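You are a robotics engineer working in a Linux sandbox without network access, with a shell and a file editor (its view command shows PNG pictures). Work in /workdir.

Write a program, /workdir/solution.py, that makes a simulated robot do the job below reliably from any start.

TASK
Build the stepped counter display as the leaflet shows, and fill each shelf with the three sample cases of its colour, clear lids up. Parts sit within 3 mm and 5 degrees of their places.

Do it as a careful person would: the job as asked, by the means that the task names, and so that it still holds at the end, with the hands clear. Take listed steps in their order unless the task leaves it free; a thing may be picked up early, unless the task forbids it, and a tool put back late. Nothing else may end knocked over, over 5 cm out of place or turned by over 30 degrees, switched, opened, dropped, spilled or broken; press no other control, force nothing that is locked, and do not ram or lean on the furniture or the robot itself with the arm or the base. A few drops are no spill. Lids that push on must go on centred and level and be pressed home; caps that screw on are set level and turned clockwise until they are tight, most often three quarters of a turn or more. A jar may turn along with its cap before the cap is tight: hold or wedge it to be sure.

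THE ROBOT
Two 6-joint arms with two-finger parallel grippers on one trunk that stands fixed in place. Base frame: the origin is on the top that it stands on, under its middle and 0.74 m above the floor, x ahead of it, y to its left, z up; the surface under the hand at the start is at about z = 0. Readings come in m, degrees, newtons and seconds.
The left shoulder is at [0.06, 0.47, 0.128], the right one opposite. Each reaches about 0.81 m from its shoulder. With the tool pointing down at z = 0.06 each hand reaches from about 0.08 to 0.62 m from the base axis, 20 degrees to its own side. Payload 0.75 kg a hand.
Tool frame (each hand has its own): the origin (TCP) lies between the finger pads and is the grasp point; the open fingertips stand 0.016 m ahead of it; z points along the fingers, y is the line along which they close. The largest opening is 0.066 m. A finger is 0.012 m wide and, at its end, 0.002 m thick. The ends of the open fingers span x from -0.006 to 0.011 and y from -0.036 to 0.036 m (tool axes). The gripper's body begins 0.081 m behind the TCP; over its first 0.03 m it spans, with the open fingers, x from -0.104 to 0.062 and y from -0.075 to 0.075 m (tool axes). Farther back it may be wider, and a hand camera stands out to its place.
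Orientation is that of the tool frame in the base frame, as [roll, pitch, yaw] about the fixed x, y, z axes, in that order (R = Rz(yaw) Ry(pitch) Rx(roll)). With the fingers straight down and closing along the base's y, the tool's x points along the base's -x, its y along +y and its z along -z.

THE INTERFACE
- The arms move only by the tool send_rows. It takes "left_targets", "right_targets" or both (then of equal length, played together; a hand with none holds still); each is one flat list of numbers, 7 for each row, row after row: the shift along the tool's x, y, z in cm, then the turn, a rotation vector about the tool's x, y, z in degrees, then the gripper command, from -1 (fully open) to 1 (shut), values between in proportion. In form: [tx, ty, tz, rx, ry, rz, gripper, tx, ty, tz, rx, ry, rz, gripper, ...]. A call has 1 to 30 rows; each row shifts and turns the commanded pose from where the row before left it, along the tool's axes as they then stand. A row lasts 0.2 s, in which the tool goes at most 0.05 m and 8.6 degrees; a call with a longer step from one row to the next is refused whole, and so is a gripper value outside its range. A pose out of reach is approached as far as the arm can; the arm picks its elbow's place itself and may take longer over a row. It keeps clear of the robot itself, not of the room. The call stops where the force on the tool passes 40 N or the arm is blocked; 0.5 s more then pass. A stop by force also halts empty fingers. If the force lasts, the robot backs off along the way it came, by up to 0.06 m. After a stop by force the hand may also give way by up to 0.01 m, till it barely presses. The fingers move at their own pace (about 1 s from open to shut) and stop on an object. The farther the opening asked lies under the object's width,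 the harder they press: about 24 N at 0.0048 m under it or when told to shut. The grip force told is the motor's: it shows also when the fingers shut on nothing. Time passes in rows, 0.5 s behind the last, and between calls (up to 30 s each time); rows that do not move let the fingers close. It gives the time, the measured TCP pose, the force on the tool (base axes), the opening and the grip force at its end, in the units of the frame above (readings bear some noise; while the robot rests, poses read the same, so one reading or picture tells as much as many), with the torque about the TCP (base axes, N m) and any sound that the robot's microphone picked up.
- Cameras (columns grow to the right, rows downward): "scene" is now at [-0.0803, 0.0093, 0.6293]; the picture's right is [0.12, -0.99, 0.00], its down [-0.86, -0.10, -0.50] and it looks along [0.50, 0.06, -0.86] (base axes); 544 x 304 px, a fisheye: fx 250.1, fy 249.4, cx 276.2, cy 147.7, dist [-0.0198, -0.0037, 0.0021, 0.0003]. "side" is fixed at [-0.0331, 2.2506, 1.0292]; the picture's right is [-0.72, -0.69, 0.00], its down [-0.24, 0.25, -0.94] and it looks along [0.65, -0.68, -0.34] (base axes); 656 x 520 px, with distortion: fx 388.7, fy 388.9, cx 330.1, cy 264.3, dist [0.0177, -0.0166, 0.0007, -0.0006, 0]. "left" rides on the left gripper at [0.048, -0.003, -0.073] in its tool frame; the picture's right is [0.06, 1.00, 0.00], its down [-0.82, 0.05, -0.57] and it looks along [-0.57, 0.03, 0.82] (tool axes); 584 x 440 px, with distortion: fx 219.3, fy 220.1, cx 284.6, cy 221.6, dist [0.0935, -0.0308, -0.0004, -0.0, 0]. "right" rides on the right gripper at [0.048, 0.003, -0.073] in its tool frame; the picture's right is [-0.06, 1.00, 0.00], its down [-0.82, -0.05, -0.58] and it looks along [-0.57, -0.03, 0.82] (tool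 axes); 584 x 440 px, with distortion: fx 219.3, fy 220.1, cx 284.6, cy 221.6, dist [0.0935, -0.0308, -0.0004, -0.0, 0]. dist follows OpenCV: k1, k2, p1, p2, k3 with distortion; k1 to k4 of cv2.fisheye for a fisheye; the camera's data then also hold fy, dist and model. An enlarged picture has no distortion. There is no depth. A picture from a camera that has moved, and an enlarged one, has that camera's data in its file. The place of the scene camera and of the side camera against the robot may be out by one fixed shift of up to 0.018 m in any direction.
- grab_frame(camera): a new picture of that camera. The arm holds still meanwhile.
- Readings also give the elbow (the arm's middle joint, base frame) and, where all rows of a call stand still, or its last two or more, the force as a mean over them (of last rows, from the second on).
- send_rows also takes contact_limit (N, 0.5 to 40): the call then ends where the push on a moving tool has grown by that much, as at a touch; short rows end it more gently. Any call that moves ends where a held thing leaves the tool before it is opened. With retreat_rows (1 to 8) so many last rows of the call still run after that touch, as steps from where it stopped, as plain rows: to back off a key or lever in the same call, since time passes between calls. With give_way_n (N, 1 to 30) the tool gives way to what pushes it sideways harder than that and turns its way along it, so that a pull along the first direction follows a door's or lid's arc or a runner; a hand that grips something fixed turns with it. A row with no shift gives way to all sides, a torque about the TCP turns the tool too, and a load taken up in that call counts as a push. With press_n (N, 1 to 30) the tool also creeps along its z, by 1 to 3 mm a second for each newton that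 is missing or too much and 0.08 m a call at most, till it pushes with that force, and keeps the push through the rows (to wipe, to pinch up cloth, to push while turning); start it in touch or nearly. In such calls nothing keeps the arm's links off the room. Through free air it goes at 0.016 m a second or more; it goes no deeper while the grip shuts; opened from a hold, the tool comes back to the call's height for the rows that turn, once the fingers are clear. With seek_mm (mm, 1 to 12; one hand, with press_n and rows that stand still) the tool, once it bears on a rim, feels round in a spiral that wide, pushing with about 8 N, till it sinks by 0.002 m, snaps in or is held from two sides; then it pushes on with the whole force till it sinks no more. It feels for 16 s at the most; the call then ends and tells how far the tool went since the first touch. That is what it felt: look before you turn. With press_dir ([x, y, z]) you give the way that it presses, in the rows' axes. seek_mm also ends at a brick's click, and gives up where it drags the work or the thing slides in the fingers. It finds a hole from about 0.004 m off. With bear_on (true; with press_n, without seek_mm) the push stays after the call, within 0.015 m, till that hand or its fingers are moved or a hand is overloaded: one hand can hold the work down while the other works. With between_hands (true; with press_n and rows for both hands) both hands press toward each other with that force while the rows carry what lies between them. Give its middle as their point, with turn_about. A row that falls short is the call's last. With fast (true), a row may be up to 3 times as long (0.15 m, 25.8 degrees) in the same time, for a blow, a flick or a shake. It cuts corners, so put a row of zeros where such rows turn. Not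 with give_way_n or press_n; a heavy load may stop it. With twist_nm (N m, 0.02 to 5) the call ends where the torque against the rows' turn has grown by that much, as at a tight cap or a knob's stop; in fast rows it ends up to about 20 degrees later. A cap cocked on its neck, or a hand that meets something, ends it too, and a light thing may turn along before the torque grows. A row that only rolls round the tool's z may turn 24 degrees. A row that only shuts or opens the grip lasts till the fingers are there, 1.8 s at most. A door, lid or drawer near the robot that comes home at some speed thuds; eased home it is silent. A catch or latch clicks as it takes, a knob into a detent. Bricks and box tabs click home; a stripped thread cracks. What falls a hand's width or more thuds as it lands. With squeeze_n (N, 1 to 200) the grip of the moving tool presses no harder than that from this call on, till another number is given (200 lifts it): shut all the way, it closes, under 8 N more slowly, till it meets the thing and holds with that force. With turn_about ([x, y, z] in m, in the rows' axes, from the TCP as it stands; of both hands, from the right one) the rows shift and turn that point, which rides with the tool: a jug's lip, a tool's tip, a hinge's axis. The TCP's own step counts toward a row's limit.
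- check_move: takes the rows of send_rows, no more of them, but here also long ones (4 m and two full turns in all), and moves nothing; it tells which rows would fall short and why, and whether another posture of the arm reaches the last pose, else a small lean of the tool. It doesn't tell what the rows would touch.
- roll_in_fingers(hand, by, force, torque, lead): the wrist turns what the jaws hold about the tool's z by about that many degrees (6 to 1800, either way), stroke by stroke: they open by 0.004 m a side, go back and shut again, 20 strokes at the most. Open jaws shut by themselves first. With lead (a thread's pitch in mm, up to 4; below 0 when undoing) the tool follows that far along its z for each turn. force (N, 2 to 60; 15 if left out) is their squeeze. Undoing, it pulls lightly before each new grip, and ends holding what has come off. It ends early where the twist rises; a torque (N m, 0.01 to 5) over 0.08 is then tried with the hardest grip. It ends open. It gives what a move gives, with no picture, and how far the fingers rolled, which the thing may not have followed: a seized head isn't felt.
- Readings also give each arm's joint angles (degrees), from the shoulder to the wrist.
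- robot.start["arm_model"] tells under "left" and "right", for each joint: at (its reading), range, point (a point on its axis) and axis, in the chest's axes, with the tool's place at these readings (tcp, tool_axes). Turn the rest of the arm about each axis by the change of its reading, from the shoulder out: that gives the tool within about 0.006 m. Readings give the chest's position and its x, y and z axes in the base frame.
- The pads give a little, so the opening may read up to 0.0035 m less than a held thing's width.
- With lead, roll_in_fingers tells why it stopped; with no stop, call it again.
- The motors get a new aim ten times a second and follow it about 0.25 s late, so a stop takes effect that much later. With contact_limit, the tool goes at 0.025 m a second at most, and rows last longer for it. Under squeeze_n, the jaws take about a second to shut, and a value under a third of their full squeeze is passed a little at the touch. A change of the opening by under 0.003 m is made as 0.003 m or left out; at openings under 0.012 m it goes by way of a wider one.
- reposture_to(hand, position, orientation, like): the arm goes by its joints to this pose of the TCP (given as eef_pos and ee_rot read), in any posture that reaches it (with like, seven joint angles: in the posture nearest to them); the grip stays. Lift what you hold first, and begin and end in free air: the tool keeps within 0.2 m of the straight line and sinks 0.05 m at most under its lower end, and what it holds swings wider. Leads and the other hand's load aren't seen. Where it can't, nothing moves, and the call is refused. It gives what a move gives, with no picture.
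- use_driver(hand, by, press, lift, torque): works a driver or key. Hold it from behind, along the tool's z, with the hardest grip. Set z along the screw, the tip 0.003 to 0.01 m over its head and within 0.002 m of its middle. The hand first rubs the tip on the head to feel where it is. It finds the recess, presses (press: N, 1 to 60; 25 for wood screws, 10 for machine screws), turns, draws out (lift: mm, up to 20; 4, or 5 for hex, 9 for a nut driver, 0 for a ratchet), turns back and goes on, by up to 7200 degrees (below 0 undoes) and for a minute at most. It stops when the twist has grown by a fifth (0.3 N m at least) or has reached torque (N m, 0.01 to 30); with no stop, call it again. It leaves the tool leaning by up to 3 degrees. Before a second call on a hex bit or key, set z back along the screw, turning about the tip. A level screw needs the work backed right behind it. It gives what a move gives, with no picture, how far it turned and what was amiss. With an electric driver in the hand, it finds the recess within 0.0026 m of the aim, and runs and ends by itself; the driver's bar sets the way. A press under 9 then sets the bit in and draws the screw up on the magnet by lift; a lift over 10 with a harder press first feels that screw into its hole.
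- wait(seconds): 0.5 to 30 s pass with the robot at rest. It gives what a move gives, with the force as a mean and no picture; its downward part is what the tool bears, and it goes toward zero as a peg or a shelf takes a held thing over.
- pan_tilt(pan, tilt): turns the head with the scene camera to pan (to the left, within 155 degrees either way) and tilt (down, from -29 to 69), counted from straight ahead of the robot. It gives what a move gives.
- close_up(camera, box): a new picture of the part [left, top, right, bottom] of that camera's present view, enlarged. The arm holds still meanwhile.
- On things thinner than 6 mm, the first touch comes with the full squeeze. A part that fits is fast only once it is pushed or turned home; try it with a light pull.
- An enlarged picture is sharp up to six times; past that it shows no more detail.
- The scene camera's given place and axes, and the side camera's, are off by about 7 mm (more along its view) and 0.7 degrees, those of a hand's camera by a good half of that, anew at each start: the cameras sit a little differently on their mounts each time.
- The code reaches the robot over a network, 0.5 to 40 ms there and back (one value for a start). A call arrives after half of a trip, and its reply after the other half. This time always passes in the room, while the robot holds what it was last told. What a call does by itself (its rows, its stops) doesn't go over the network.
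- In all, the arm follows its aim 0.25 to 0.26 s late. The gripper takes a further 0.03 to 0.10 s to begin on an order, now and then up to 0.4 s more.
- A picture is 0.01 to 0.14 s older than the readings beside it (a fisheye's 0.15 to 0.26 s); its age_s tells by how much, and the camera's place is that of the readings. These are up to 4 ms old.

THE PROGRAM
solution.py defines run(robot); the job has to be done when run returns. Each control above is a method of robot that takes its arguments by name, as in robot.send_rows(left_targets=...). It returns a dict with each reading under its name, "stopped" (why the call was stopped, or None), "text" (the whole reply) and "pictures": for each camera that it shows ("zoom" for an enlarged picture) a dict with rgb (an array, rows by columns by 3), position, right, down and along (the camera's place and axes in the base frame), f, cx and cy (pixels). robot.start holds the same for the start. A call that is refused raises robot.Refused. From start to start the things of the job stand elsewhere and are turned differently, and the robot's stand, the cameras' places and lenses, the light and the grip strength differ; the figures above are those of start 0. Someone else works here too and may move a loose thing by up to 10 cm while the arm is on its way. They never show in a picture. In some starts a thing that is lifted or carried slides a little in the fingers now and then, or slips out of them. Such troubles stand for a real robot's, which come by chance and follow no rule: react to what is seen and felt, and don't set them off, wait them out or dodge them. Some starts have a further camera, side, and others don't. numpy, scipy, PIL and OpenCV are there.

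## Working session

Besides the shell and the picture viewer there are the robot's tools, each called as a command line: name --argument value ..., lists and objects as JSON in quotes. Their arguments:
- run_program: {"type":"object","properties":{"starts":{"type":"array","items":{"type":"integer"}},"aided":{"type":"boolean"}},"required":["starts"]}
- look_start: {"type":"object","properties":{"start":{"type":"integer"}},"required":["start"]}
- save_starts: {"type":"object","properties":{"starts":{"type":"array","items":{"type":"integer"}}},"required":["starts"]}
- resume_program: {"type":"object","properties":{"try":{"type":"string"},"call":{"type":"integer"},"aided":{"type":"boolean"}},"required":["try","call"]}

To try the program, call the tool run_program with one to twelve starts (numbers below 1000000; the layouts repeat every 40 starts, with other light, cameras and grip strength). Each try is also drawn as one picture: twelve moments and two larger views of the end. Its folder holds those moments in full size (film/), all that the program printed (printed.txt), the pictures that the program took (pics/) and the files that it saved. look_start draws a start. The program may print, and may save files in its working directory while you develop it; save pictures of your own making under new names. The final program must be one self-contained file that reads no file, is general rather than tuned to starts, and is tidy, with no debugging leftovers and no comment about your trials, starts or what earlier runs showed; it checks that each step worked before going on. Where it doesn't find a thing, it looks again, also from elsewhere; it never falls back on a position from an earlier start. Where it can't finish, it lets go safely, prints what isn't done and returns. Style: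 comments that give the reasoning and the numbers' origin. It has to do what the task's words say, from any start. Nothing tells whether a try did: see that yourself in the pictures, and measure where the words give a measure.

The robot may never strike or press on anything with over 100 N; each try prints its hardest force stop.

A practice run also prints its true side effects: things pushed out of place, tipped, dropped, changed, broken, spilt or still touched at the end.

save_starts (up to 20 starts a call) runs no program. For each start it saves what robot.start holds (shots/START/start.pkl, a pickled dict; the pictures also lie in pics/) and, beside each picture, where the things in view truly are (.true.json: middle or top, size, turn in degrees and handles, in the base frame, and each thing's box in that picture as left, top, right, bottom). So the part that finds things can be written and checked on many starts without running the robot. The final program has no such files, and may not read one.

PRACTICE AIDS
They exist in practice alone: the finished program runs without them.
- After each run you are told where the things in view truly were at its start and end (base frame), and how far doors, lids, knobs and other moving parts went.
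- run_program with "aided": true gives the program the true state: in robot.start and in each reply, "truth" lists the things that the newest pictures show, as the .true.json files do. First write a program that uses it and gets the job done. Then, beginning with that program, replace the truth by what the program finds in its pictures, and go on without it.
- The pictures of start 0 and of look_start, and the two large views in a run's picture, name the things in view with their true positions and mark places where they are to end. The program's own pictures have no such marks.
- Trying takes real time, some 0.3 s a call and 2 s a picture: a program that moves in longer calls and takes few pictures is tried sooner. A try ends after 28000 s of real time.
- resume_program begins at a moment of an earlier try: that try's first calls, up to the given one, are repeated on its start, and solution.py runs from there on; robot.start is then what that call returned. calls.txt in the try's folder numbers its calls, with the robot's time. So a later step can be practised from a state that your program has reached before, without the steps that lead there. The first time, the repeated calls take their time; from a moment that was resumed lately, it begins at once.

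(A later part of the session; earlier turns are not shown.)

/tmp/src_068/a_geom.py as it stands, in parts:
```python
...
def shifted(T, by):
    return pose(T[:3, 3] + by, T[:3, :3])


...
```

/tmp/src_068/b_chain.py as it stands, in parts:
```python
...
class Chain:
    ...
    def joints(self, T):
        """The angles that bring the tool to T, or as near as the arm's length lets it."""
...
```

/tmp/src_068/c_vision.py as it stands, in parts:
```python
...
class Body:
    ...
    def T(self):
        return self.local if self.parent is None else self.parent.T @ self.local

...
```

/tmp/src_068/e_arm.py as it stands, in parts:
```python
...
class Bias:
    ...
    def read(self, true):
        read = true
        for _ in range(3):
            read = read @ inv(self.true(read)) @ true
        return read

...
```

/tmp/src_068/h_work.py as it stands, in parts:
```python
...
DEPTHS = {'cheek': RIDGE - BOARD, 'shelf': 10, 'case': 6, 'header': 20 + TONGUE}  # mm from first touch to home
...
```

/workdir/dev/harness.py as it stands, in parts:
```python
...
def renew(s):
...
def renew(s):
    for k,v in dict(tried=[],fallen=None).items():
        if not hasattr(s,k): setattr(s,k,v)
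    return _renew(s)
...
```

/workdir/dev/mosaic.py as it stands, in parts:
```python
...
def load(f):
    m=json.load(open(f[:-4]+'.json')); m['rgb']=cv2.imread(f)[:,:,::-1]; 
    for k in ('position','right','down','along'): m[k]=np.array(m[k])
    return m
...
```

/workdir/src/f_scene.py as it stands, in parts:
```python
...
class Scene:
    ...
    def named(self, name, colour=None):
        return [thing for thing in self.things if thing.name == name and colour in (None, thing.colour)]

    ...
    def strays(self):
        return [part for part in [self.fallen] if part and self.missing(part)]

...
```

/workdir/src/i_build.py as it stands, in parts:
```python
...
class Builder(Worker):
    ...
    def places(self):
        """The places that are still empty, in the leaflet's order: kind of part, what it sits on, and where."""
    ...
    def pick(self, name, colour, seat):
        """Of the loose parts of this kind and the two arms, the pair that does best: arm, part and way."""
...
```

View /workdir/dev/v/t.png

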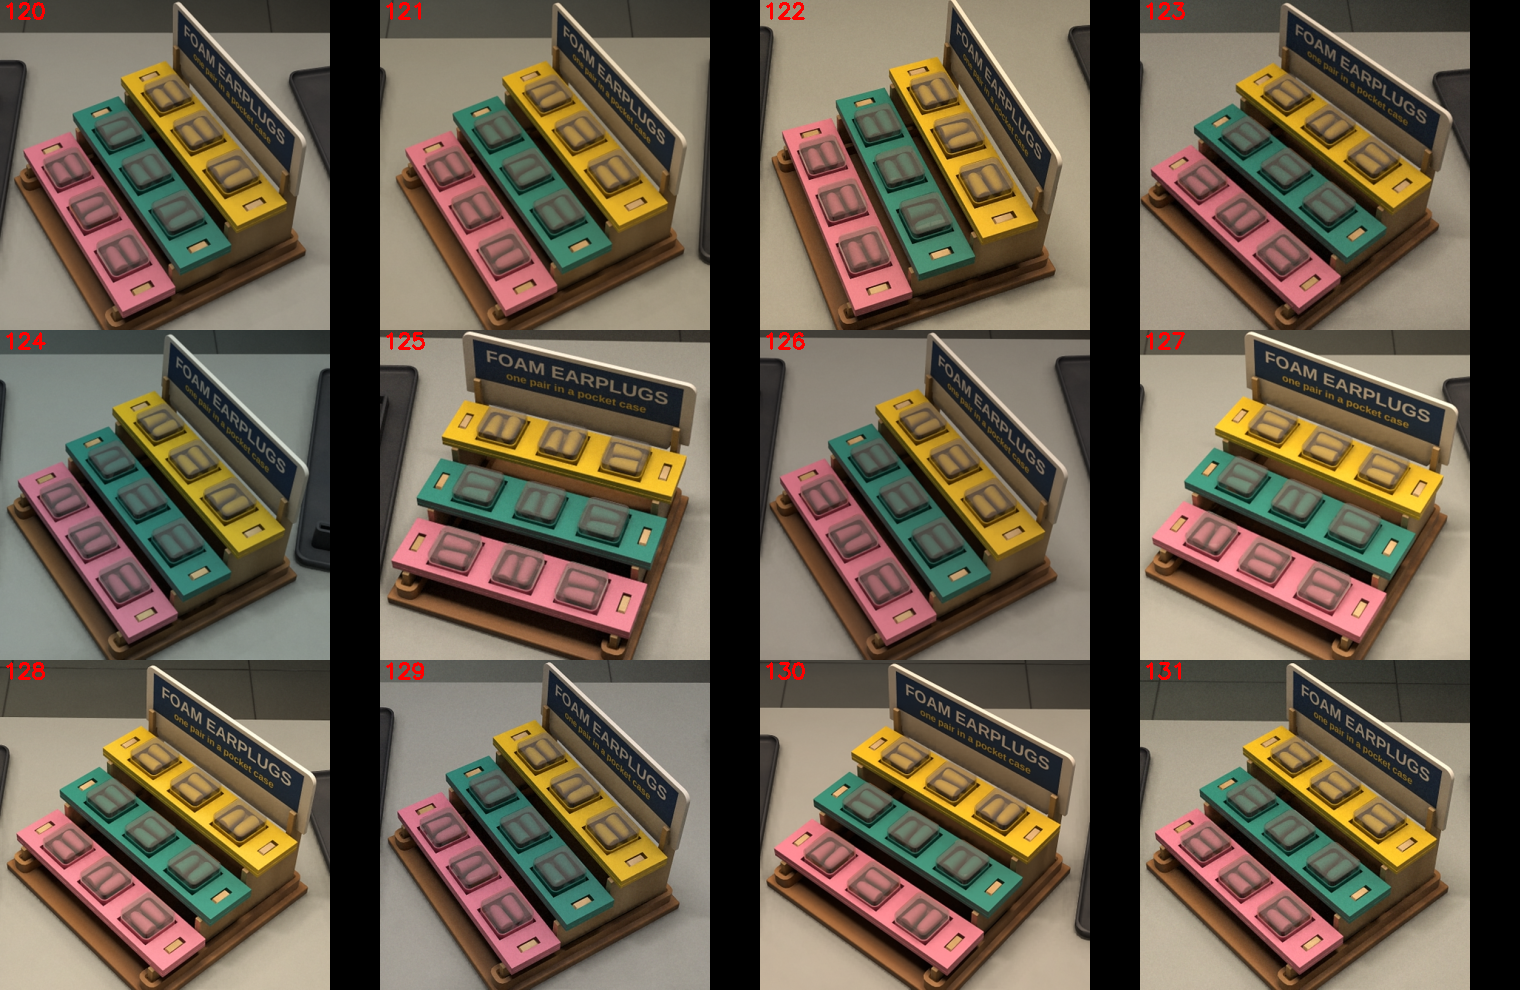

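run_program --starts '[120,124,130]'

```text
start 120: the program ran to its end; ended at 1020 s after 927 calls; force stops 0; side effects: none; picture: runs/070_start120/film.png
truly, at the start (base frame, m): display plinth middle [0.52, 0.017, 0.011], turned 100.0 degrees; stepped cheek middle [0.53, 0.187, 0.055], turned 90.0 degrees; stepped cheek middle [0.53, 0.235, 0.055], turned 90.0 degrees; display shelf middle [0.562, -0.266, 0.009], turned 102.0 degrees; sample case middle [0.53, 0.345, 0.013], turned 83.0 degrees; sample case middle [0.605, 0.285, 0.013], turned 83.0 degrees; sample case middle [0.364, 0.391, 0.009], turned 147.0 degrees; display shelf middle [0.49, -0.282, 0.009], turned 102.0 degrees; sample case middle [0.605, 0.405, 0.013], turned 93.0 degrees; sample case middle [0.427, 0.28, 0.013], turned -6.0 degrees; sample case middle [0.53, 0.285, 0.013], turned 98.0 degrees; display shelf middle [0.635, -0.251, 0.009], turned 102.0 degrees; sample case middle [0.469, 0.39, 0.013], turned 44.0 degrees; sample case middle [0.552, 0.422, 0.013], turned 163.0 degrees; sample case middle [0.605, 0.345, 0.013], turned 88.0 degrees; header sign middle [0.429, -0.294, 0.042], turned 102.0 degrees
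truly, at the end (base frame, m): display plinth middle [0.458, 0.014, 0.011], turned -150.0 degrees; stepped cheek middle [0.534, 0.057, 0.06], turned -150.0 degrees; stepped cheek middle [0.381, -0.03, 0.06], turned -150.0 degrees; display shelf middle [0.429, 0.066, 0.038], turned 30.0 degrees; sample case middle [0.382, 0.038, 0.046], turned 120.0 degrees; sample case middle [0.429, 0.065, 0.046], turned 30.0 degrees; sample case middle [0.476, 0.092, 0.046], turned 120.0 degrees; display shelf middle [0.455, 0.02, 0.06], turned 30.0 degrees; sample case middle [0.502, 0.047, 0.068], turned 30.0 degrees; sample case middle [0.408, -0.007, 0.068], turned 30.0 degrees; sample case middle [0.455, 0.02, 0.068], turned 120.0 degrees; display shelf middle [0.48, -0.025, 0.082], turned 30.0 degrees; sample case middle [0.434, -0.052, 0.09], turned 120.0 degrees; sample case middle [0.528, 0.002, 0.09], turned -150.0 degrees; sample case middle [0.481, -0.025, 0.09], turned 120.0 degrees; header sign middle [0.496, -0.053, 0.119], turned 30.0 degrees
The display is built and filled.

start 124: the program ran to its end; ended at 1065 s after 975 calls; force stops 0; side effects: none; picture: runs/070_start124/film.png
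truly, at the start (base frame, m): display plinth middle [0.559, -0.041, 0.011], turned -7.0 degrees; stepped cheek middle [0.53, 0.137, 0.055], turned 90.0 degrees; stepped cheek middle [0.53, 0.185, 0.055], turned 90.0 degrees; display shelf middle [0.552, -0.333, 0.009], turned 74.0 degrees; sample case middle [0.53, 0.295, 0.013], turned 83.0 degrees; sample case middle [0.605, 0.235, 0.013], turned 83.0 degrees; sample case middle [0.536, 0.225, 0.013], turned 154.0 degrees; display shelf middle [0.481, -0.313, 0.009], turned 74.0 degrees; sample case middle [0.605, 0.355, 0.013], turned 93.0 degrees; sample case middle [0.363, 0.314, 0.009], turned -1.0 degrees; sample case middle [0.363, 0.252, 0.009], turned -86.0 degrees; display shelf middle [0.623, -0.354, 0.009], turned 74.0 degrees; sample case middle [0.43, 0.294, 0.013], turned 101.0 degrees; sample case middle [0.438, 0.373, 0.013], turned -7.0 degrees; sample case middle [0.605, 0.295, 0.013], turned 88.0 degrees; header sign middle [0.421, -0.296, 0.042], turned 74.0 degrees
truly, at the end (base frame, m): display plinth middle [0.442, -0.043, 0.011], turned -150.0 degrees; stepped cheek middle [0.366, -0.087, 0.06], turned -150.0 degrees; stepped cheek middle [0.519, 0.0, 0.06], turned -150.0 degrees; display shelf middle [0.413, 0.009, 0.038], turned -150.0 degrees; sample case middle [0.459, 0.035, 0.046], turned 120.0 degrees; sample case middle [0.413, 0.009, 0.046], turned 30.0 degrees; sample case middle [0.366, -0.019, 0.046], turned -150.0 degrees; display shelf middle [0.438, -0.037, 0.06], turned 30.0 degrees; sample case middle [0.391, -0.064, 0.068], turned 119.0 degrees; sample case middle [0.439, -0.037, 0.068], turned -60.0 degrees; sample case middle [0.485, -0.011, 0.068], turned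 30.0 degrees; display shelf middle [0.465, -0.082, 0.082], turned 30.0 degrees; sample case middle [0.511, -0.056, 0.09], turned -150.0 degrees; sample case middle [0.418, -0.11, 0.09], turned 30.0 degrees; sample case middle [0.466, -0.082, 0.09], turned 120.0 degrees; header sign middle [0.481, -0.11, 0.119], turned -150.0 degrees
Trying again: the fingers missed the case
The display is built and filled.

start 130: the program ran to its end; ended at 1397 s after 1350 calls; force stops 0; side effects: none; picture: runs/070_start130/film.png
truly, at the start (base frame, m): display plinth middle [0.522, 0.014, 0.011], turned 94.0 degrees; stepped cheek middle [0.53, 0.187, 0.055], turned 90.0 degrees; stepped cheek middle [0.53, 0.235, 0.055], turned 90.0 degrees; display shelf middle [0.547, -0.284, 0.009], turned 77.0 degrees; sample case middle [0.489, 0.335, 0.013], turned -175.0 degrees; sample case middle [0.569, 0.278, 0.013], turned 104.0 degrees; sample case middle [0.432, 0.414, 0.013], turned 13.0 degrees; display shelf middle [0.475, -0.268, 0.009], turned 77.0 degrees; sample case middle [0.605, 0.405, 0.013], turned 93.0 degrees; sample case middle [0.369, 0.278, 0.009], turned -88.0 degrees; sample case middle [0.426, 0.284, 0.013], turned 112.0 degrees; display shelf middle [0.62, -0.3, 0.009], turned 77.0 degrees; sample case middle [0.365, 0.388, 0.009], turned -65.0 degrees; sample case middle [0.516, 0.427, 0.013], turned -130.0 degrees; sample case middle [0.605, 0.345, 0.013], turned 88.0 degrees; header sign middle [0.415, -0.255, 0.042], turned 77.0 degrees
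truly, at the end (base frame, m): display plinth middle [0.433, -0.014, 0.011], turned -159.0 degrees; stepped cheek middle [0.351, -0.045, 0.06], turned -159.0 degrees; stepped cheek middle [0.515, 0.018, 0.06], turned -159.0 degrees; display shelf middle [0.411, 0.042, 0.038], turned 21.0 degrees; sample case middle [0.462, 0.061, 0.046], turned -159.0 degrees; sample case middle [0.412, 0.042, 0.046], turned 111.0 degrees; sample case middle [0.362, 0.022, 0.046], turned 21.0 degrees; display shelf middle [0.43, -0.007, 0.06], turned -159.0 degrees; sample case middle [0.482, 0.012, 0.068], turned 111.0 degrees; sample case middle [0.431, -0.006, 0.068], turned 21.0 degrees; sample case middle [0.38, -0.026, 0.068], turned -158.0 degrees; display shelf middle [0.449, -0.055, 0.082], turned 21.0 degrees; sample case middle [0.399, -0.075, 0.09], turned -159.0 degrees; sample case middle [0.5, -0.035, 0.09], turned 111.0 degrees; sample case middle [0.449, -0.055, 0.09], turned 112.0 degrees; header sign middle [0.46, -0.086, 0.119], turned -159.0 degrees
Trying again: the shelf is not where it was
Trying again: the shelf does not go in
The display is built and filled.
```

```bash
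cd /workdir/dev; ls ../runs/069_start120 ../runs/069_start120/film; grep -n reposture ../runs/069_start120/calls.txt ../runs/069_start130/calls.txt; ./lg 70:130 'TROUBLE|FILL|PLACED|stand|now|stroke|fallen|seen|lifted' 170 | sed -n 1,90p
```

```text
../runs/069_start120:
calls.txt
film
film.png
pics
printed.txt
solution.py

../runs/069_start120/film:
00_0s.png
01_45s.png
02_94s.png
03_134s.png
04_210s.png
05_298s.png
06_458s.png
07_630s.png
08_780s.png
09_912s.png
10_1123s.png
11_1309s.png
../runs/069_start120/calls.txt:1:1 0.8 s reposture_to
../runs/069_start120/calls.txt:3:3 4.8 s reposture_to
../runs/069_start120/calls.txt:945:945 1006.7 s reposture_to
../runs/069_start120/calls.txt:965:965 1030.3 s reposture_to
../runs/069_start120/calls.txt:983:983 1054.2 s reposture_to
../runs/069_start120/calls.txt:1001:1001 1077.2 s reposture_to
../runs/069_start130/calls.txt:1:1 0.8 s reposture_to
../runs/069_start130/calls.txt:3:3 5.3 s reposture_to
../runs/069_start130/calls.txt:903:903 995.2 s reposture_to
../runs/069_start130/calls.txt:933:933 1029.4 s reposture_to
../runs/069_start130/calls.txt:984:984 1081.9 s reposture_to
../runs/069_start130/calls.txt:1009:1009 1111.3 s reposture_to
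stand 0.69 [430.0 10.0 0.0 0.0 0.0 -60.0] -63.65014286061806
stroke left [1.1 88.0 30.1 0.0 168.0 0.0] 7 7
  now [434.3 10.8 0.0 0.0 0.0 -59.7] -0.3294104708302754
FILL cheek wood [0.0 -88.0 9.0] left 0.87 [530.6 239.0 4.0 0.0 0.0 0.1] [-37.8 0.0 64.5 0.0 172.0 0.0]
lifted 4.7 [530.5 239.6 37.1 0.0 -0.1 -0.0]
  seen [4.2 -2.0 33.2 -0.0 -3.3 -0.1]
  seen [3.8 0.9 25.2 0.0 -3.3 0.1]
  seen [-0.6 0.0 0.9 -0.0 -0.9 -0.2]
PLACED cheek wood [-1.1 -0.6  1.2] 0.8
FILL cheek wood [0.0 88.0 9.0] left 0.97 [530.4 191.0 3.9 -0.0 -0.0 0.3] [-22.8 0.0 58.5 0.0 172.0 0.0]
lifted 4.7 [531.7 192.4 36.5 0.2 -0.2 0.2]
  seen [5.5 1.4 41.2 0.5 -3.8 0.2]
  seen [2.4 -0.4 21.7 -0.2 -2.7 0.1]
  seen [-1.2 -0.2 1.1 0.9 -0.2 -0.1]
PLACED cheek wood [-0.4 -0.1  0.3] 0.5
stand 0.48 [430.0 -10.0 0.0 0.0 0.0 110.0] 169.3950333030396
stroke right [-4.5 -88.0 29.5 -180.0 0.0 0.0] 9 17
  now [432.1 6.9 0.0 0.0 0.0 29.6] 80.4308703934652
stroke left [33.9 88.0 30.1 -179.0 0.0 18.8] 9 9
  now [432.8 -10.1 0.0 0.0 0.0 111.3] -1.3378883162449569
FILL shelf pink [60.0 0.0 33.0] right 0.63 [547.7 -280.7 4.0 0.0 0.0 167.5] [-0.0 -1.2 18.8 -116.4 116.4 20.5]
TROUBLE the shelf is not where it was
FILL shelf pink [60.0 0.0 33.0] right 0.71 [596.8 -310.4 4.4 -0.0 0.0 154.3] [0.0 2.7 19.0 113.4 113.4 -25.1]
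lifted 47.199999999999996 [597.3 -310.5 38.2 -0.2 0.1 154.1]
  seen [4.7 1.5 40.5 0.3 0.1 0.0]
  seen [5.9 -0.3 17.6 0.2 -0.1 0.1]
  seen [0.4 -0.2 6.1 -1.2 -0.6 -0.6]
  seen [5.2 -0.4 19.8 0.1 -0.1 -0.0]
  seen [0.5 0.1 4.0 -1.9 -0.5 -0.5]
  seen [4.7 -0.7 20.7 -0.1 0.0 0.2]
  seen [0.6 0.3 16.0 -0.2 -0.3 -0.5]
  seen [5.5 -0.2 21.4 -0.5 -0.1 0.3]
  seen [0.7 -3.2 10.8 0.2 -0.4 -0.3]
  seen [4.7 -0.0 19.7 -0.5 0.4 0.6]
  seen [0.3 -0.5 9.0 -0.0 -0.4 -0.1]
  seen [5.1 -0.3 20.1 -0.1 0.1 0.0]
  seen [-0.3 -0.4 9.0 0.0 -0.3 -0.5]
  seen [6.6 -0.2 22.3 -0.5 0.1 0.0]
  seen [-1.6 -1.3 11.4 0.4 0.1 -0.3]
  seen [7.2 -0.0 24.1 -0.7 -0.3 0.0]
  seen [1.6 -2.1 9.7 0.4 -0.7 -0.2]
  seen [5.2 -0.8 20.7 -0.3 -0.5 -0.1]
  seen [-0.1 -0.9 7.8 -0.8 -1.0 -0.4]
  seen [6.6 0.7 21.2 -0.3 -0.1 0.3]
  seen [-0.2 -0.9 12.0 0.1 -0.1 -0.3]
TROUBLE the shelf does not go in
  seen [3.8 1.2 29.8 0.3 0.4 -0.3]
  seen [5.4 -0.8 18.9 -0.2 -0.0 0.0]
  seen [0.6 0.9 0.1 0.1 0.3 -0.6]
FILL shelf pink [60.0 0.0 33.0] right 0.64 [597.7 -310.6 4.0 0.0 0.0 153.7] [0.0 16.2 18.8 116.4 116.4 -20.5]
lifted 47.5 [596.8 -309.9 37.7 -0.1 0.2 153.0]
  seen [5.4 0.3 39.6 -0.1 -0.0 0.3]
  seen [6.3 1.5 18.1 0.4 -0.4 -0.1]
  seen [1.0 -0.6 12.8 -0.1 -0.2 -0.2]
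  seen [7.2 -1.1 26.4 -0.8 -0.4 0.1]
  seen [1.0 -0.7 1.9 0.3 -0.4 -0.2]
PLACED shelf pink [0.8 0.1 0.1] 0.2
FILL shelf teal [8.0 0.0 55.0] right 0.6 [530.9 -278.9 4.0 0.0 -0.0 154.0] [0.0 0.2 18.4 -119.3 119.3 15.7]
lifted 47.199999999999996 [528.7 -277.8 39.9 -0.3 -0.2 153.9]
  seen [-6.4 1.0 40.1 0.3 0.2 -0.2]
  seen [-4.8 0.2 23.6 -0.0 -0.3 0.2]
  seen [-1.1 1.3 15.4 0.1 0.2 0.1]
  seen [-5.6 0.6 22.5 0.2 0.2 0.0]
  seen [0.4 0.4 0.4 0.1 0.2 -0.4]
PLACED shelf teal [ 0.1  0.3 -0. ] 0.4
FILL shelf yellow [-44.0 0.0 77.0] right 0.65 [665.2 -341.9 4.0 -0.0 0.0 154.4] [0.0 2.7 19.0 113.4 113.4 -25.1]
lifted 47.199999999999996 [664.3 -342.1 37.5 -0.2 -0.1 153.2]
  seen [5.5 -1.8 51.9 -0.5 -0.6 1.1]
  seen [4.0 -0.1 19.1 -0.1 0.4 0.0]
  seen [-0.6 -0.6 -0.1 0.0 0.1 -0.1]
PLACED shelf yellow [-0.5 -0.3  0.1] 0.2
FILL case pink [0.0 54.0 4.0] left 0.89 [431.5 418.3 4.0 0.0 0.0 12.3] [-0.0 -1.7 24.9 122.0 122.0 -10.7]
lifted 33.8 [432.1 418.3 38.3 0.6 -1.1 12.5]
  seen [-1.0 0.4 47.0 -0.1 0.1 0.1]
  seen [-0.7 0.8 13.3 0.3 0.1 -0.2]
  seen [0.6 -0.4 0.5 -0.7 0.2 -0.3]
PLACED case pink [ 0.7 -0.4  0.4] 0.4
FILL case pink [0.0 -54.0 4.0] left 0.89 [488.0 339.1 4.0 -0.0 0.0 4.8] [-0.0 -1.7 24.9 122.0 122.0 -10.7]
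lifted 33.8 [488.6 339.3 37.9 0.4 -0.5 4.9]
  seen [-1.5 -2.6 51.5 -0.3 -1.1 0.2]
  seen [0.1 -1.1 13.9 0.1 -0.3 -0.1]
  seen [0.1 -0.4 0.5 -0.2 -0.3 0.1]
PLACED case pink [ 0.1 -0.4  0.4] 0.4
FILL case pink [0.0 0.0 4.0] left 0.92 [568.3 281.3 4.0 0.0 -0.0 14.7] [-0.0 -4.5 23.5 127.3 127.3 -0.0]
lifted 33.8 [568.9 282.7 37.8 0.0 -0.2 14.8]
  seen [-1.5 0.6 47.5 -0.2 -0.2 -0.7]
  seen [-1.2 -0.3 16.6 -0.2 -0.3 -0.3]
  seen [0.3 0.5 0.6 0.0 -0.2 0.1]
PLACED case pink [ 0.7 -0.5  0.3] 0.4
FILL case teal [0.0 54.0 4.0] left 0.85 [604.5 408.6 4.0 0.0 0.0 92.5] [1.2 -0.0 25.8 -177.3 0.0 31.3]
```

```bash
cd /workdir/dev; ./lg 70:130 'TROUBLE|FILL|PLACED|seen|lower|look right' 220 | awk '/FILL shelf pink/{n++} n>=2' | sed -n 1,64p; cat > ../solution.py <<'EOF'
def run(robot):
    print(robot.start['text'][:1500])
EOF
```

```text
FILL shelf pink [60.0 0.0 33.0] right 0.71 [596.8 -310.4 4.4 -0.0 0.0 154.3] [0.0 2.7 19.0 113.4 113.4 -25.1]
look right shelf q0.81 all0.80 [[138 168]]  by [2.6 1.8 -0.7 0.7 0.3 -0.2] 
look right shelf q0.77 all0.75 [[158 158]]  by [0.3 0.2 -0.3 0.0 0.0 -0.0] 
  lower
look right plinth q0.79 all0.74 [[108 108] [148 148] [51 51]] held0.69 by [-0.3 -0.9 -1.6 0.3 0.3 0.2] [-0.0 -0.3 0.2 0.0 -0.2 -0.3]
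  seen [4.7 1.5 40.5 0.3 0.1 0.0]
look right plinth q0.73 all0.72 [[93 93] [156 156] [50 50]] held0.71 by [-0.7 0.2 0.9 0.0 -0.0 -0.1] [0.0 -0.2 0.2 -0.0 -0.1 -0.3]
  seen [5.9 -0.3 17.6 0.2 -0.1 0.1]
  lower [0.1 0.4 11.5] [0.5 -0.3 11.5] [0.2 -0.6 10.4] [-0.5 0.2 8.5] [-0.1 -0.2 8.6] [0.0 -0.4 7.4] [0.4 -0.4 6.2]
look right plinth q0.73 all0.74 [[87 87] [165 165] [51 51]] held0.74 by [0.2 -0.2 -0.2 0.0 0.1 0.0] [-0.1 -0.3 0.1 0.1 0.0 -0.3]
  seen [0.4 -0.2 6.1 -1.2 -0.6 -0.6]
look right plinth q0.76 all0.72 [[99 99] [151 151] [47 48]] held0.70 by [-0.0 0.1 0.4 0.1 -0.1 -0.1] [0.0 -0.3 0.3 -0.0 0.1 -0.3]
  seen [5.2 -0.4 19.8 0.1 -0.1 -0.0]
  lower [-0.8 0.7 8.3] [-0.4 0.5 8.4] [0.2 -0.5 8.8] [0.1 -0.5 7.4] [0.1 -0.6 6.3] [0.5 0.2 3.8] [0.5 0.3 3.5]
look right plinth q0.74 all0.73 [[97 97] [159 159] [49 49]] held0.72 by [-0.4 -0.1 -0.3 -0.0 0.1 0.0] [0.3 -0.1 0.0 0.1 -1.0 -0.3]
  seen [0.5 0.1 4.0 -1.9 -0.5 -0.5]
look right plinth q0.75 all0.74 [[97 97] [163 163] [49 49]] held0.72 by [0.3 -0.2 0.4 0.0 -0.1 -0.1] [0.2 -0.1 0.0 -0.0 -1.0 -0.3]
  seen [4.7 -0.7 20.7 -0.1 0.0 0.2]
  lower [-1.6 1.6 10.1] [-0.3 -0.1 13.8] [-0.3 -0.1 13.9] [0.4 -0.7 14.3]
look right plinth q0.73 all0.73 [[98 98] [162 162] [46 46]] held0.72 by [0.2 0.1 -1.8 -0.3 0.2 0.3] [0.4 -0.2 -0.1 0.1 -1.5 -0.2]
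  seen [0.6 0.3 16.0 -0.2 -0.3 -0.5]
look right plinth q0.75 all0.74 [[100 100] [162 163] [47 47]] held0.72 by [0.0 0.4 0.2 -0.0 -0.4 -0.2] [0.3 -0.2 -0.1 0.1 -1.6 -0.3]
  seen [5.5 -0.2 21.4 -0.5 -0.1 0.3]
  lower [0.5 0.1 15.1] [0.8 -0.5 14.9] [1.5 -0.9 14.4] [1.0 -1.4 11.8] [0.9 -2.0 11.8] [1.0 -2.3 11.7] [1.0 -2.7 11.7]
look right plinth q0.75 all0.74 [[86 86] [166 167] [50 50]] held0.73 by [-0.3 -0.3 1.0 0.2 0.3 -0.0] [0.2 -0.2 -0.1 0.1 -1.0 -0.2]
  seen [0.7 -3.2 10.8 0.2 -0.4 -0.3]
look right plinth q0.76 all0.73 [[98 98] [159 159] [50 52]] held0.72 by [-0.2 -0.2 0.5 0.1 -0.2 -0.1] [0.2 -0.2 -0.1 0.1 -1.1 -0.2]
  seen [4.7 -0.0 19.7 -0.5 0.4 0.6]
  lower [0.1 0.7 12.4] [-0.1 1.2 10.5] [0.3 0.8 10.8] [-0.2 0.4 9.7] [-0.2 0.2 9.8] [-0.0 -0.3 8.7] [0.3 -0.8 9.0]
look right plinth q0.75 all0.75 [[93 93] [166 167] [52 52]] held0.74 by [0.2 0.1 -0.3 -0.0 0.1 0.0] [0.3 -0.2 -0.1 0.1 -1.0 -0.2]
  seen [0.3 -0.5 9.0 -0.0 -0.4 -0.1]
look right plinth q0.76 all0.73 [[99 99] [162 162] [47 47]] held0.72 by [0.3 -0.2 0.5 0.1 -0.1 -0.0] [0.2 -0.1 -0.1 0.1 -1.1 -0.2]
  seen [5.1 -0.3 20.1 -0.1 0.1 0.0]
  lower [0.1 -0.0 13.1] [0.2 -0.1 11.9] [0.2 -0.2 11.2] [-0.1 -0.5 10.3] [0.0 -0.6 9.6] [0.1 -0.8 9.3] [-0.3 -0.4 8.4]
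look right plinth q0.75 all0.75 [[96 96] [168 168] [51 51]] held0.74 by [-0.3 0.2 -0.7 -0.1 0.1 0.1] [0.2 -0.1 -0.1 0.1 -1.1 -0.2]
  seen [-0.3 -0.4 9.0 0.0 -0.3 -0.5]
look right plinth q0.76 all0.75 [[99 99] [168 168] [50 50]] held0.74 by [0.0 0.0 0.9 0.1 -0.2 -0.1] [0.2 -0.1 -0.1 0.0 -1.1 -0.3]
  seen [6.6 -0.2 22.3 -0.5 0.1 0.0]
  lower [-1.6 0.6 9.9] [-1.6 0.1 10.3] [-1.4 -0.6 10.7] [-1.4 -1.2 11.0]
look right plinth q0.74 all0.73 [[95 95] [163 163] [49 49]] held0.73 by [0.3 -0.2 -0.5 -0.1 0.1 0.0] [0.2 -0.2 -0.1 0.2 -1.0 -0.2]
  seen [-1.6 -1.3 11.4 0.4 0.1 -0.3]
look right plinth q0.75 all0.73 [[89 89] [158 158] [51 51]] held0.71 by [-0.6 0.3 0.1 0.0 -0.1 -0.0] [0.2 -0.2 -0.0 0.3 -1.0 -0.3]
  seen [7.2 -0.0 24.1 -0.7 -0.3 0.0]
  lower [0.9 -1.2 15.4] [1.7 -1.8 15.7] [2.5 -2.7 15.7] [2.3 -2.4 13.6] [1.6 -1.9 11.8] [1.8 -2.4 11.7] [1.8 -2.1 10.4]
look right plinth q0.74 all0.72 [[91 91] [155 155] [52 52]] held0.71 by [0.1 -0.1 0.4 0.1 0.0 -0.0] [-0.0 -0.2 0.1 0.1 0.0 -0.2]
  seen [1.6 -2.1 9.7 0.4 -0.7 -0.2]
look right plinth q0.74 all0.71 [[95 95] [149 149] [50 50]] held0.69 by [-0.0 -0.2 -0.5 -0.0 -0.1 -0.0] [-0.0 -0.2 0.1 -0.0 0.2 -0.1]
  seen [5.2 -0.8 20.7 -0.3 -0.5 -0.1]
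  lower [0.2 -0.5 13.8] [-0.2 0.1 11.5] [0.1 -0.1 11.7] [0.1 -0.5 11.2] [0.4 -1.0 11.4] [0.1 -0.9 9.4] [0.2 -1.4 9.7]
look right plinth q0.74 all0.73 [[90 90] [155 156] [50 52]] held0.72 by [0.1 0.3 0.3 0.0 0.1 0.1] [-0.1 -0.3 0.1 0.0 0.3 -0.1]
  seen [-0.1 -0.9 7.8 -0.8 -1.0 -0.4]
look right plinth q0.76 all0.73 [[95 95] [151 151] [51 51]] held0.71 by [0.1 0.1 0.1 -0.0 -0.1 -0.1] [-0.1 -0.2 0.1 0.1 0.3 -0.2]
  seen [6.6 0.7 21.2 -0.3 -0.1 0.3]
  lower [-1.4 -0.0 10.8] [-1.4 -0.0 10.9] [-1.2 -0.2 11.1] [-0.0 -0.9 11.7]
look right plinth q0.75 all0.73 [[99 99] [153 153] [50 51]] held0.71 by [0.1 -0.1 -0.6 -0.0 0.1 0.1] [-0.1 -0.2 0.1 0.1 0.4 -0.2]
  seen [-0.2 -0.9 12.0 0.1 -0.1 -0.3]
TROUBLE the shelf does not go in
look right tray q0.74 all0.74 [[168 168] [105 105]] held0.73 by [0.1 -0.3 0.1 0.3 0.1 -0.0] [0.0 -0.1 0.1 0.1 0.4 -0.3]
  seen [3.8 1.2 29.8 0.3 0.4 -0.3]
look right tray q0.71 all0.72 [[170 170] [88 88]] held0.73 by [-0.0 -0.1 0.7 0.0 -0.0 0.0] [-0.1 -0.1 0.1 0.1 0.4 -0.2]
  seen [5.4 -0.8 18.9 -0.2 -0.0 0.0]
  lower [-2.4 0.3 11.6] [-1.8 0.8 9.0] [-1.6 1.1 7.0] [-0.8 0.4 5.8] [0.0 -0.3 4.9] [-0.1 -0.6 1.9] [0.4 -0.2 0.4]
look right tray q0.65 all0.72 [[175 176] [63 63]] held0.76 by [0.6 -0.0 -0.2 -0.0 0.1 0.0] [-0.0 -0.2 0.0 0.0 0.7 -0.1]
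  seen [0.6 0.9 0.1 0.1 0.3 -0.6]
```

resume_program --try "069_start120" --call 944

```text
start 120: the program ran to its end; ended at 1006 s after 0 calls; force stops 0; side effects: show header is still touched; picture: runs/071_start120/film.png
truly, at the start (base frame, m): display plinth middle [0.52, 0.017, 0.011], turned 100.0 degrees; stepped cheek middle [0.53, 0.187, 0.055], turned 90.0 degrees; stepped cheek middle [0.53, 0.235, 0.055], turned 90.0 degrees; display shelf middle [0.562, -0.266, 0.009], turned 102.0 degrees; sample case middle [0.53, 0.345, 0.013], turned 83.0 degrees; sample case middle [0.605, 0.285, 0.013], turned 83.0 degrees; sample case middle [0.364, 0.391, 0.009], turned 147.0 degrees; display shelf middle [0.49, -0.282, 0.009], turned 102.0 degrees; sample case middle [0.605, 0.405, 0.013], turned 93.0 degrees; sample case middle [0.427, 0.28, 0.013], turned -6.0 degrees; sample case middle [0.53, 0.285, 0.013], turned 98.0 degrees; display shelf middle [0.635, -0.251, 0.009], turned 102.0 degrees; sample case middle [0.469, 0.39, 0.013], turned 44.0 degrees; sample case middle [0.552, 0.422, 0.013], turned 163.0 degrees; sample case middle [0.605, 0.345, 0.013], turned 88.0 degrees; header sign middle [0.429, -0.294, 0.042], turned 102.0 degrees
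truly, at the end (base frame, m): display plinth middle [0.461, 0.016, 0.011], turned -150.0 degrees; stepped cheek middle [0.538, 0.059, 0.06], turned -150.0 degrees; stepped cheek middle [0.384, -0.027, 0.06], turned -150.0 degrees; display shelf middle [0.432, 0.068, 0.038], turned -151.0 degrees; sample case middle [0.48, 0.094, 0.046], turned 120.0 degrees; sample case middle [0.433, 0.068, 0.046], turned 29.0 degrees; sample case middle [0.386, 0.041, 0.046], turned 119.0 degrees; display shelf middle [0.458, 0.023, 0.06], turned -151.0 degrees; sample case middle [0.41, -0.004, 0.068], turned 30.0 degrees; sample case middle [0.505, 0.048, 0.068], turned 29.0 degrees; sample case middle [0.459, 0.022, 0.068], turned 120.0 degrees; display shelf middle [0.483, -0.022, 0.082], turned -150.0 degrees; sample case middle [0.53, 0.004, 0.09], turned 120.0 degrees; sample case middle [0.436, -0.05, 0.09], turned -151.0 degrees; sample case middle [0.484, -0.022, 0.09], turned 120.0 degrees; header sign middle [0.499, -0.052, 0.178], turned 29.0 degrees
time: 1005.8
left_eef_pos: [0.3334, 0.5101, 0.274]
left_ee_rot: [176.2, -0.5, -178.5]
left_force: [1.4, 0.3, 0.1]
left_ft_torque: [-0.01, -0.03, -0.04]
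left_gripper_width: 0.0448
left_finger_force: 0.0
left_joint angles: [-5.6, -15.1, 0.0, 97.4, -3.9, 97.9, -4.7]
left_elbow: [0.0401, 0.4679, 0.433]
right_eef_pos: [0.4982, -0.0556, 0.2077]
right_ee_rot: [175.8, 17.6, -155.1]
right_force: [-6.8, -7.3, -2.4]
right_ft_torque: [0.16, -0.2, -0.04]
right_gripper_width: 0.003
right_finger_force: 33.3
right_joint angles: [43.9, 49.1, 0.0, 17.7, -1.7, 95.2, 17.9]
right_elbow: [0.2508, -0.286, 0.2789]
right hand out of reach, approached as far as the arm can: row 1 (row 1: the arm is stretched; short by 0.008 m and 1.0 degrees)
right joints allow a turn about the tool's z of: [150.0, -190.0]
chest position: [-0.0001, 0.0, 0.128]
chest axes: [[1.0, 0.0, 0.0], [0.0, 1.0, 0.0], [0.0, 0.0, 1.0]]
head pan, tilt: [0.0, 46.1]
```

```bash
cd /workdir/dev; cat ../src/b_chain.py; grep -n "TONGUE\b" ../src/*.py | head; cat ok.py; cat mk.sh; cat smoke.py | head -40
```

```text
from a_geom import *


# ------------------------------------------------------------------ an arm's joints

DOWN = rot('y', 180)  # the tool's axes with the fingers straight down
TIP = np.array([4.5, 0, 16]) * MM  # middle of the fingertips in the tool frame


def grasp(tip, heading, lean):
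    """The tool's pose with its fingertips at tip (mm), leaning toward the heading and closing across it.

    With a positive lean the hand's camera hangs under the fingers, with a negative one it stands above them.
    """
    turn = rot('z', heading) @ rot('y', -lean) @ DOWN
    return pose(np.array(tip) * MM - turn @ TIP, turn)


class Chain:
    """Waist, shoulder, elbow, forearm roll, wrist pitch, wrist roll (degrees); lengths from robot.start['arm_model']."""
    UPPER, FORE, HAND = np.array([0.05955, 0, 0.3]), 0.3, 0.1998
    CRANK = np.arctan2(UPPER[0], UPPER[2]) / DEG  # the elbow's angle when the arm is straight
    RANGE = np.array([[-173, -102, 14, -173, -103, -173], [173, 69, 176, 173, 124, 173]])
    # Where work is planned: inside that range, and away from the straight elbow and wrist, which steer poorly.
    LOW, HIGH = np.array([-120, -90, 25, -150, 12, -172]), np.array([120, 68, 165, 150, 123, 172])

    def __init__(self, side):
        self.shoulder = np.array([0.06, 0.47 * side, 0.128])

    def links(self, q):
        """The poses of the upper arm, the forearm, the wrist and the tool."""
        upper = pose(self.shoulder, rot('z', q[0]) @ rot('y', q[1]))
        fore = upper @ pose(self.UPPER, rot('y', q[2]))
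        wrist = fore @ pose((0, 0, self.FORE), rot('z', q[3]) @ rot('y', q[4]))
        return upper, fore, wrist, wrist @ pose((0, 0, self.HAND), rot('z', q[5]))

    def tool(self, q):
        return self.links(q)[3]

    def joints(self, T):
        """The angles that bring the tool to T, or as near as the arm's length lets it."""
        wrist = T[:3, 3] - T[:3, 2] * self.HAND - self.shoulder
        upper = norm(self.UPPER)
        cosine = np.clip((wrist @ wrist - upper ** 2 - self.FORE ** 2) / (2 * upper * self.FORE), -1, 1)
        bend = np.arccos(cosine)
        slope = np.arctan2(norm(wrist[:2]), wrist[2]) - np.arctan2(self.FORE * np.sin(bend), upper + self.FORE * cosine)
        waist = np.arctan2(wrist[1], wrist[0])
        M = (rot('z', waist / DEG) @ rot('y', (slope + bend) / DEG)).T @ T[:3, :3]
        return np.array([waist, slope - self.CRANK * DEG, bend + self.CRANK * DEG, np.arctan2(M[1, 2], M[0, 2]),
                         np.arccos(np.clip(M[2, 2], -1, 1)), np.arctan2(M[2, 1], -M[2, 0])]) / DEG

    def slack(self, q):
        """How many degrees the nearest joint has left."""
        return min((q - self.LOW).min(), (self.HIGH - q).min())

    def between(self, start, end, step_mm, step_degrees):
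        """Postures from start to end, so close that the tool makes no larger steps than these."""
        count = 1
        while True:
            postures = np.linspace(start, end, count + 1)
            poses = [self.tool(q) for q in postures]
            worst = max(max(np.divide(gap(a, b), (step_mm, step_degrees))) for a, b in zip(poses, poses[1:]))
            if worst <= 1:
                return list(postures[1:])
            count = int(count * worst) + 1

    def raised(self, T, height):
        """T at that height, drawn in toward the shoulder so that the elbow stays bent: a straight arm hangs low."""
        least = np.clip(self.joints(T)[2] - 8, self.LOW[2] + 8, 42)
        T = shifted(T, UP * (height - T[2, 3]))
        while self.joints(T)[2] < least:
            T = shifted(T, unit((self.shoulder - T[:3, 3]) * (1, 1, 0)) * 2 * MM)
        return self.tool(self.joints(T).clip(*self.RANGE))
../src/d_shapes.py:10:FORK_X, FORK_FLOOR, TONGUE = -77, 82, 10
../src/d_shapes.py:91:    tongue = [(-84.2, TONGUE), (-84.2, 3), (-82.5, 0), (82.5, 0), (84.2, 3), (84.2, TONGUE)]
../src/d_shapes.py:93:    rim, panel = np.array(top + [(-100, TONGUE)] + tongue + [(100, TONGUE)]), rounded(90, 24.3) + (0, 46.3)
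../src/h_work.py:6:DEPTHS = {'cheek': RIDGE - BOARD, 'shelf': 10, 'case': 6, 'header': 20 + TONGUE}  # mm from first touch to home
../src/i_build.py:20:        wanted += [('header', 'blue', self.plinth, (FORK_X, 0, BOARD + FORK_FLOOR - TONGUE))]
# per start: troubles, retried insertions, worst placed figures
import glob,sys,re
for d in sorted(glob.glob(f'/workdir/runs/{int(sys.argv[1]):03d}_*')):
    L=open(d+'/log.txt').read().split('\n'); kind=None; n={}; seen=0; out=[]
    for l in L:
        if l.startswith('FILL'): kind=' '.join(l.split()[1:3]); seen=0
        if l.startswith('  lower'): seen+=1
        if l.startswith('PLACED') and seen>(2 if kind[:2] in('ch','sh') else 1): out.append(f'{kind} x{seen}')
        if l.startswith('TROUBLE'): out.append(f'[{kind}: {l[8:48]}]')
    print(d.split('_')[-1],out)
#!/bin/bash
# mk.sh RUN:start state steps [trouble]
cat > /workdir/solution.py <<X
import sys; sys.path.insert(0,'/workdir/dev')
from harness import *
from i_build import *
watch(Builder); keep(Builder,'match_fallen'); keep(Builder,'sight_fallen')
@guarded
def run(robot):
    s=load_state(robot,'$1',$2); s.troubles=min(s.troubles,1)
    go_on(s,$3,${4:-Trouble('resumed')})
    s.finish()
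X
# runs the whole job without vision on an ideal robot; python3 smoke.py start [trouble probability]
from world import *
import a_geom,e_arm,f_scene,g_plan,h_work,i_build,random,time
from i_build import *
V='v' in sys.argv
for m in (e_arm,f_scene,g_plan,h_work,i_build): m.log=lambda *a:print(*a) if V and a[0] in('FILL','stand','TROUBLE','easel','stroke') else None
p=float(sys.argv[2]); random.seed(int(sys.argv[1]))
class B(Builder):
    def wake(s): pass
    def first_survey(s): pass
    def verify(s): pass
    def check_display(s): pass
    def find_parts(s): pass
    def locate(s,p): pass
    def refind(s,t,r): return True
    def look(s,arm,target,first=False,site=None,**k):
        arm.note(s.robot.wait()); arm.remember_bias()
        if random.random()<p: raise random.choice([Trouble('x'),BadHold('y'),Lost(arm.held or s.plinth)])
Arm.feels=lambda s,w:True
s=world(int(sys.argv[1]),B); t=time.time()
i_build.Builder=lambda r:s
for c in s.named('holder'): c.put(c.T,s.named('tray')[0])
i_build.run(s.robot); print(round(time.time()-t),'s')
```

```bash
cd /workdir/dev; cat harness.py | head -80; ls ../runs/070_start120 | head -30; ./lg 70:120 'STATE|FILL header' | tail -4
```

```text
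# development wrapper: counts calls, saves state, looks (for offline replay) and overlays
import sys,pickle,os,traceback; sys.path.insert(0,'/workdir/src'); sys.path.insert(0,'/workdir/dev')
import c_vision
from dv import *
class Proxy:
    def __init__(s,robot,n=0): s.__dict__.update(robot=robot,n=n,start=robot.start,Refused=robot.Refused,last=robot.start,tape=None)
    def __getattr__(s,name):
        if name.startswith('__'): raise AttributeError(name)
        def f(**k):
            s.n+=1; s.last=r=getattr(s.robot,name)(**k)
            if s.tape is not None: s.tape.append(pack(r))
            return r
        return f
    def __reduce__(s): return (int,())
def pack(r):
    r={k:v for k,v in r.items() if k!='text'}
    if r.get('pictures'): r['pictures']={c:{**m,'rgb':cv2.imencode('.png',m['rgb'])[1]} for c,m in r['pictures'].items()}
    return r
def dumps(s,*extra):
    views,s.views=s.views,[]
    for o in (s,*s.arms):
        if o.lens is not None: o.lens={**o.lens,'rgb':np.zeros(o.lens['rgb'].shape[:2]+(0,))}
    b=pickle.dumps((s,*extra)); s.views=views; return b
def save(s,tag):
    open(f'state_{tag}.pkl','wb').write(dumps(s,s.robot.n)); log('STATE',tag,'call',s.robot.n)
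def rdir(run):
    run=str(run); n,_,st=run.partition(':'); return glob.glob(f'/workdir/runs/{int(n):03d}_start{st or "*"}')[0]
def load_state(robot,run,tag):
    s,n=pickle.load(open(f'{rdir(run)}/state_{tag}.pkl','rb')); s.robot=Proxy(robot,n); renew(s)
    for a in s.arms: a.robot=s.robot
    return s
class Tape:
    def __init__(s,t): s.t=list(t)
    def __getattr__(s,name):
        def f(**k):
            r=dict(s.t.pop(0))
            if r.get('pictures'): r['pictures']={c:{**m,'rgb':cv2.imdecode(m['rgb'],1)} for c,m in r['pictures'].items()}
            return r
        return f
def load_look(run,k):
    b,tape=pickle.load(open(f'{rdir(run)}/look{k:03d}.pkl','rb')); s,a,kw=pickle.loads(b); s.robot=Tape(tape); return renew(s),a,kw
K=[0]
def picture(fit,label=''):
    ims=[draw(v,fit.pieces,label,1.4) for v,_ in fit.sights]
    H=max(i.shape[0] for i in ims); return np.hstack([np.pad(i,((0,H-i.shape[0]),(0,0),(0,0))) for i in ims])
def watch(cls):
    look=cls.look
    def wrapped(self,*a,**k):
        K[0]+=1; self.last_fit=None; b=dumps(self,a,k); self.robot.tape=[]; log('   ov',K[0],'after call',self.robot.n)
        try: return look(self,*a,**k)
        finally:
            pickle.dump((b,self.robot.tape),open(f'look{K[0]:03d}.pkl','wb')); self.robot.tape=None
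            if self.last_fit: cv2.imwrite(f'ov{K[0]:03d}.jpg',picture(self.last_fit,f'{K[0]} {a[1].name}')); self.last_fit=None
    cls.look=wrapped
    def checkpoint(self): self.count=getattr(self,'count',0)+1; save(self,str(self.count))
    cls.checkpoint=checkpoint
    from e_arm import Trouble
    def loud(f):
        def g(*a):
            try: return f(*a)
            except Trouble: raise
            except Exception: log('CRASH',traceback.format_exc()[-1500:]); raise
        return g
    for n in('step','recover','first_survey'): setattr(cls,n,loud(getattr(cls,n)))
def guarded(f):
    def run(robot):
        try: f(robot)
        except Exception: print(traceback.format_exc()[-900:])
    return run
def renew(s):
    import d_shapes as D
    new={n:getattr(D,n+'_shape')() for n in('plinth','cheek','shelf','case','header','easel')}; s.shapes.update(new)
    for t in s.things:
        if t.name in new: t.shape=new[t.name]
        if not hasattr(t,'seat'): t.seat=pose((0,np.sign(t.local[1,3])*.088,.008)) if t.name=='cheek' else None
        if t.seat is not None and t.name=='cheek': t.seat[2,3]=D.BOARD*MM
        if t.seat is not None and t.name=='shelf': t.seat[2,3]=(D.BOARD+D.STEPS[t.colour][1])*MM
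    return s
_renew=renew
def renew(s):
calls.txt
film
film.png
log.txt
look001.pkl
look002.pkl
look003.pkl
look004.pkl
look005.pkl
look006.pkl
look007.pkl
look008.pkl
look009.pkl
look010.pkl
look011.pkl
look012.pkl
look013.pkl
look014.pkl
look015.pkl
look016.pkl
look017.pkl
look018.pkl
look019.pkl
look020.pkl
look021.pkl
look022.pkl
look023.pkl
look024.pkl
look025.pkl
look026.pkl
STATE 17 call 803
STATE 18 call 852
FILL header blue [-77.0 0.0 81.0] right 0.92 [421.6 -300.6 4.0 0.0 0.0 11.6] [-0.0 -1.2 68.6 -116.4 116.4 20.5]
STATE 19 call 916
```

```bash
cd /workdir/dev; cat > t32.py <<'EOF'
# elbow at the entry pose for each FILL of the logged runs
from harness import *
import re,g_plan,i_build,f_scene,h_work
from i_build import *
for m in (g_plan,i_build,f_scene,h_work): m.log=lambda *a:0
class R: start=None; Refused=Exception
for d in sorted(sum((glob.glob(f'/workdir/runs/{r}_*') for r in sys.argv[2:]),[])):
    L=open(d+'/log.txt').read().split('\n'); out=[]; done=set()
    for l in L:
        if l.startswith('STATE'): tag=l.split()[1]
        if l.startswith('FILL') and l.split()[1] in sys.argv[1].split(',') and l.split(']')[0] not in done:
            done.add(l.split(']')[0])
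            s,n=pickle.load(open(f'{d}/state_{tag}.pkl','rb')); renew(s); s.tried=[]
            name,colour,base,seat=s.places()[0]
            if not [p for p in s.named(name,colour) if p.seat is None] or s.strays() or l.split()[1]!=name: continue
            arm,part,(merit,hold,opening,T)=s.pick(name,colour,base.T@seat)
            if merit: out.append(f'{name[:2]} m{merit:.2f} l{np.arccos(-hold[2,2])/DEG:.0f} e{arm.chain.joints(T@hold)[2]:.0f}/{arm.chain.joints(shifted(T@hold,UP*(DEPTHS[name]+9)*MM))[2]:.0f}')
    print(d[-12:],*out,sep=' | ',flush=True)
EOF
timeout 500 python3 t32.py header,shelf 070 068 058 2>&1 | tail -30
```

```text
/058_start51 | sh m0.62 l30 e59/58 | sh m0.59 l20 e44/41 | sh m0.64 l20 e45/41 | he m0.90 l25 e47/37
/058_start80 | sh m0.64 l25 e46/44 | sh m0.59 l20 e48/45 | he m0.92 l20 e51/42
/058_start81 | sh m0.66 l20 e50/48 | sh m0.66 l15 e46/42 | sh m0.66 l15 e48/44 | he m0.92 l20 e51/41
/058_start82 | sh m0.67 l15 e47/44 | sh m0.64 l5 e42/38 | he m0.98 l5 e50/40
/058_start83 | sh m0.58 l20 e73/72 | sh m0.56 l20 e64/62 | sh m0.66 l20 e64/61 | he m0.92 l20 e56/47
/058_start84 | sh m0.64 l25 e73/72 | sh m0.67 l15 e65/62 | sh m0.68 l10 e59/56 | he m0.96 l10 e53/43
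/058_start86 | sh m0.67 l15 e44/41 | sh m0.63 l5 e40/36 | sh m0.48 l25 e79/77 | he m1.00 l0 e44/31
/058_start93 | sh m0.64 l25 e58/56 | sh m0.65 l20 e47/44 | sh m0.61 l20 e59/56 | he m0.90 l25 e42/29
068_start101 | sh m0.65 l20 e61/59 | sh m0.62 l5 e42/38 | sh m0.70 l5 e48/44 | he m0.96 l10 e52/42
068_start103 | sh m0.54 l20 e69/68 | sh m0.64 l20 e65/63 | sh m0.34 l35 e96/94 | he m0.96 l10 e46/34
068_start105 | sh m0.62 l20 e72/71 | sh m0.61 l15 e68/66 | sh m0.59 l25 e91/89 | he m0.96 l10 e53/44
068_start107 | sh m0.53 l20 e75/74 | sh m0.58 l20 e66/64 | sh m0.65 l20 e66/63 | he m0.94 l15 e48/37
070_start120 | sh m0.63 l30 e52/50 | sh m0.58 l20 e44/41 | he m0.92 l20 e47/36
070_start124 | sh m0.63 l30 e76/75 | sh m0.59 l15 e63/61 | sh m0.70 l10 e59/57 | he m0.97 l0 e43/30
070_start130 | sh m0.63 l20 e42/39 | sh m0.60 l15 e49/46 | sh m0.65 l25 e73/70 | he m0.96 l10 e48/36
```

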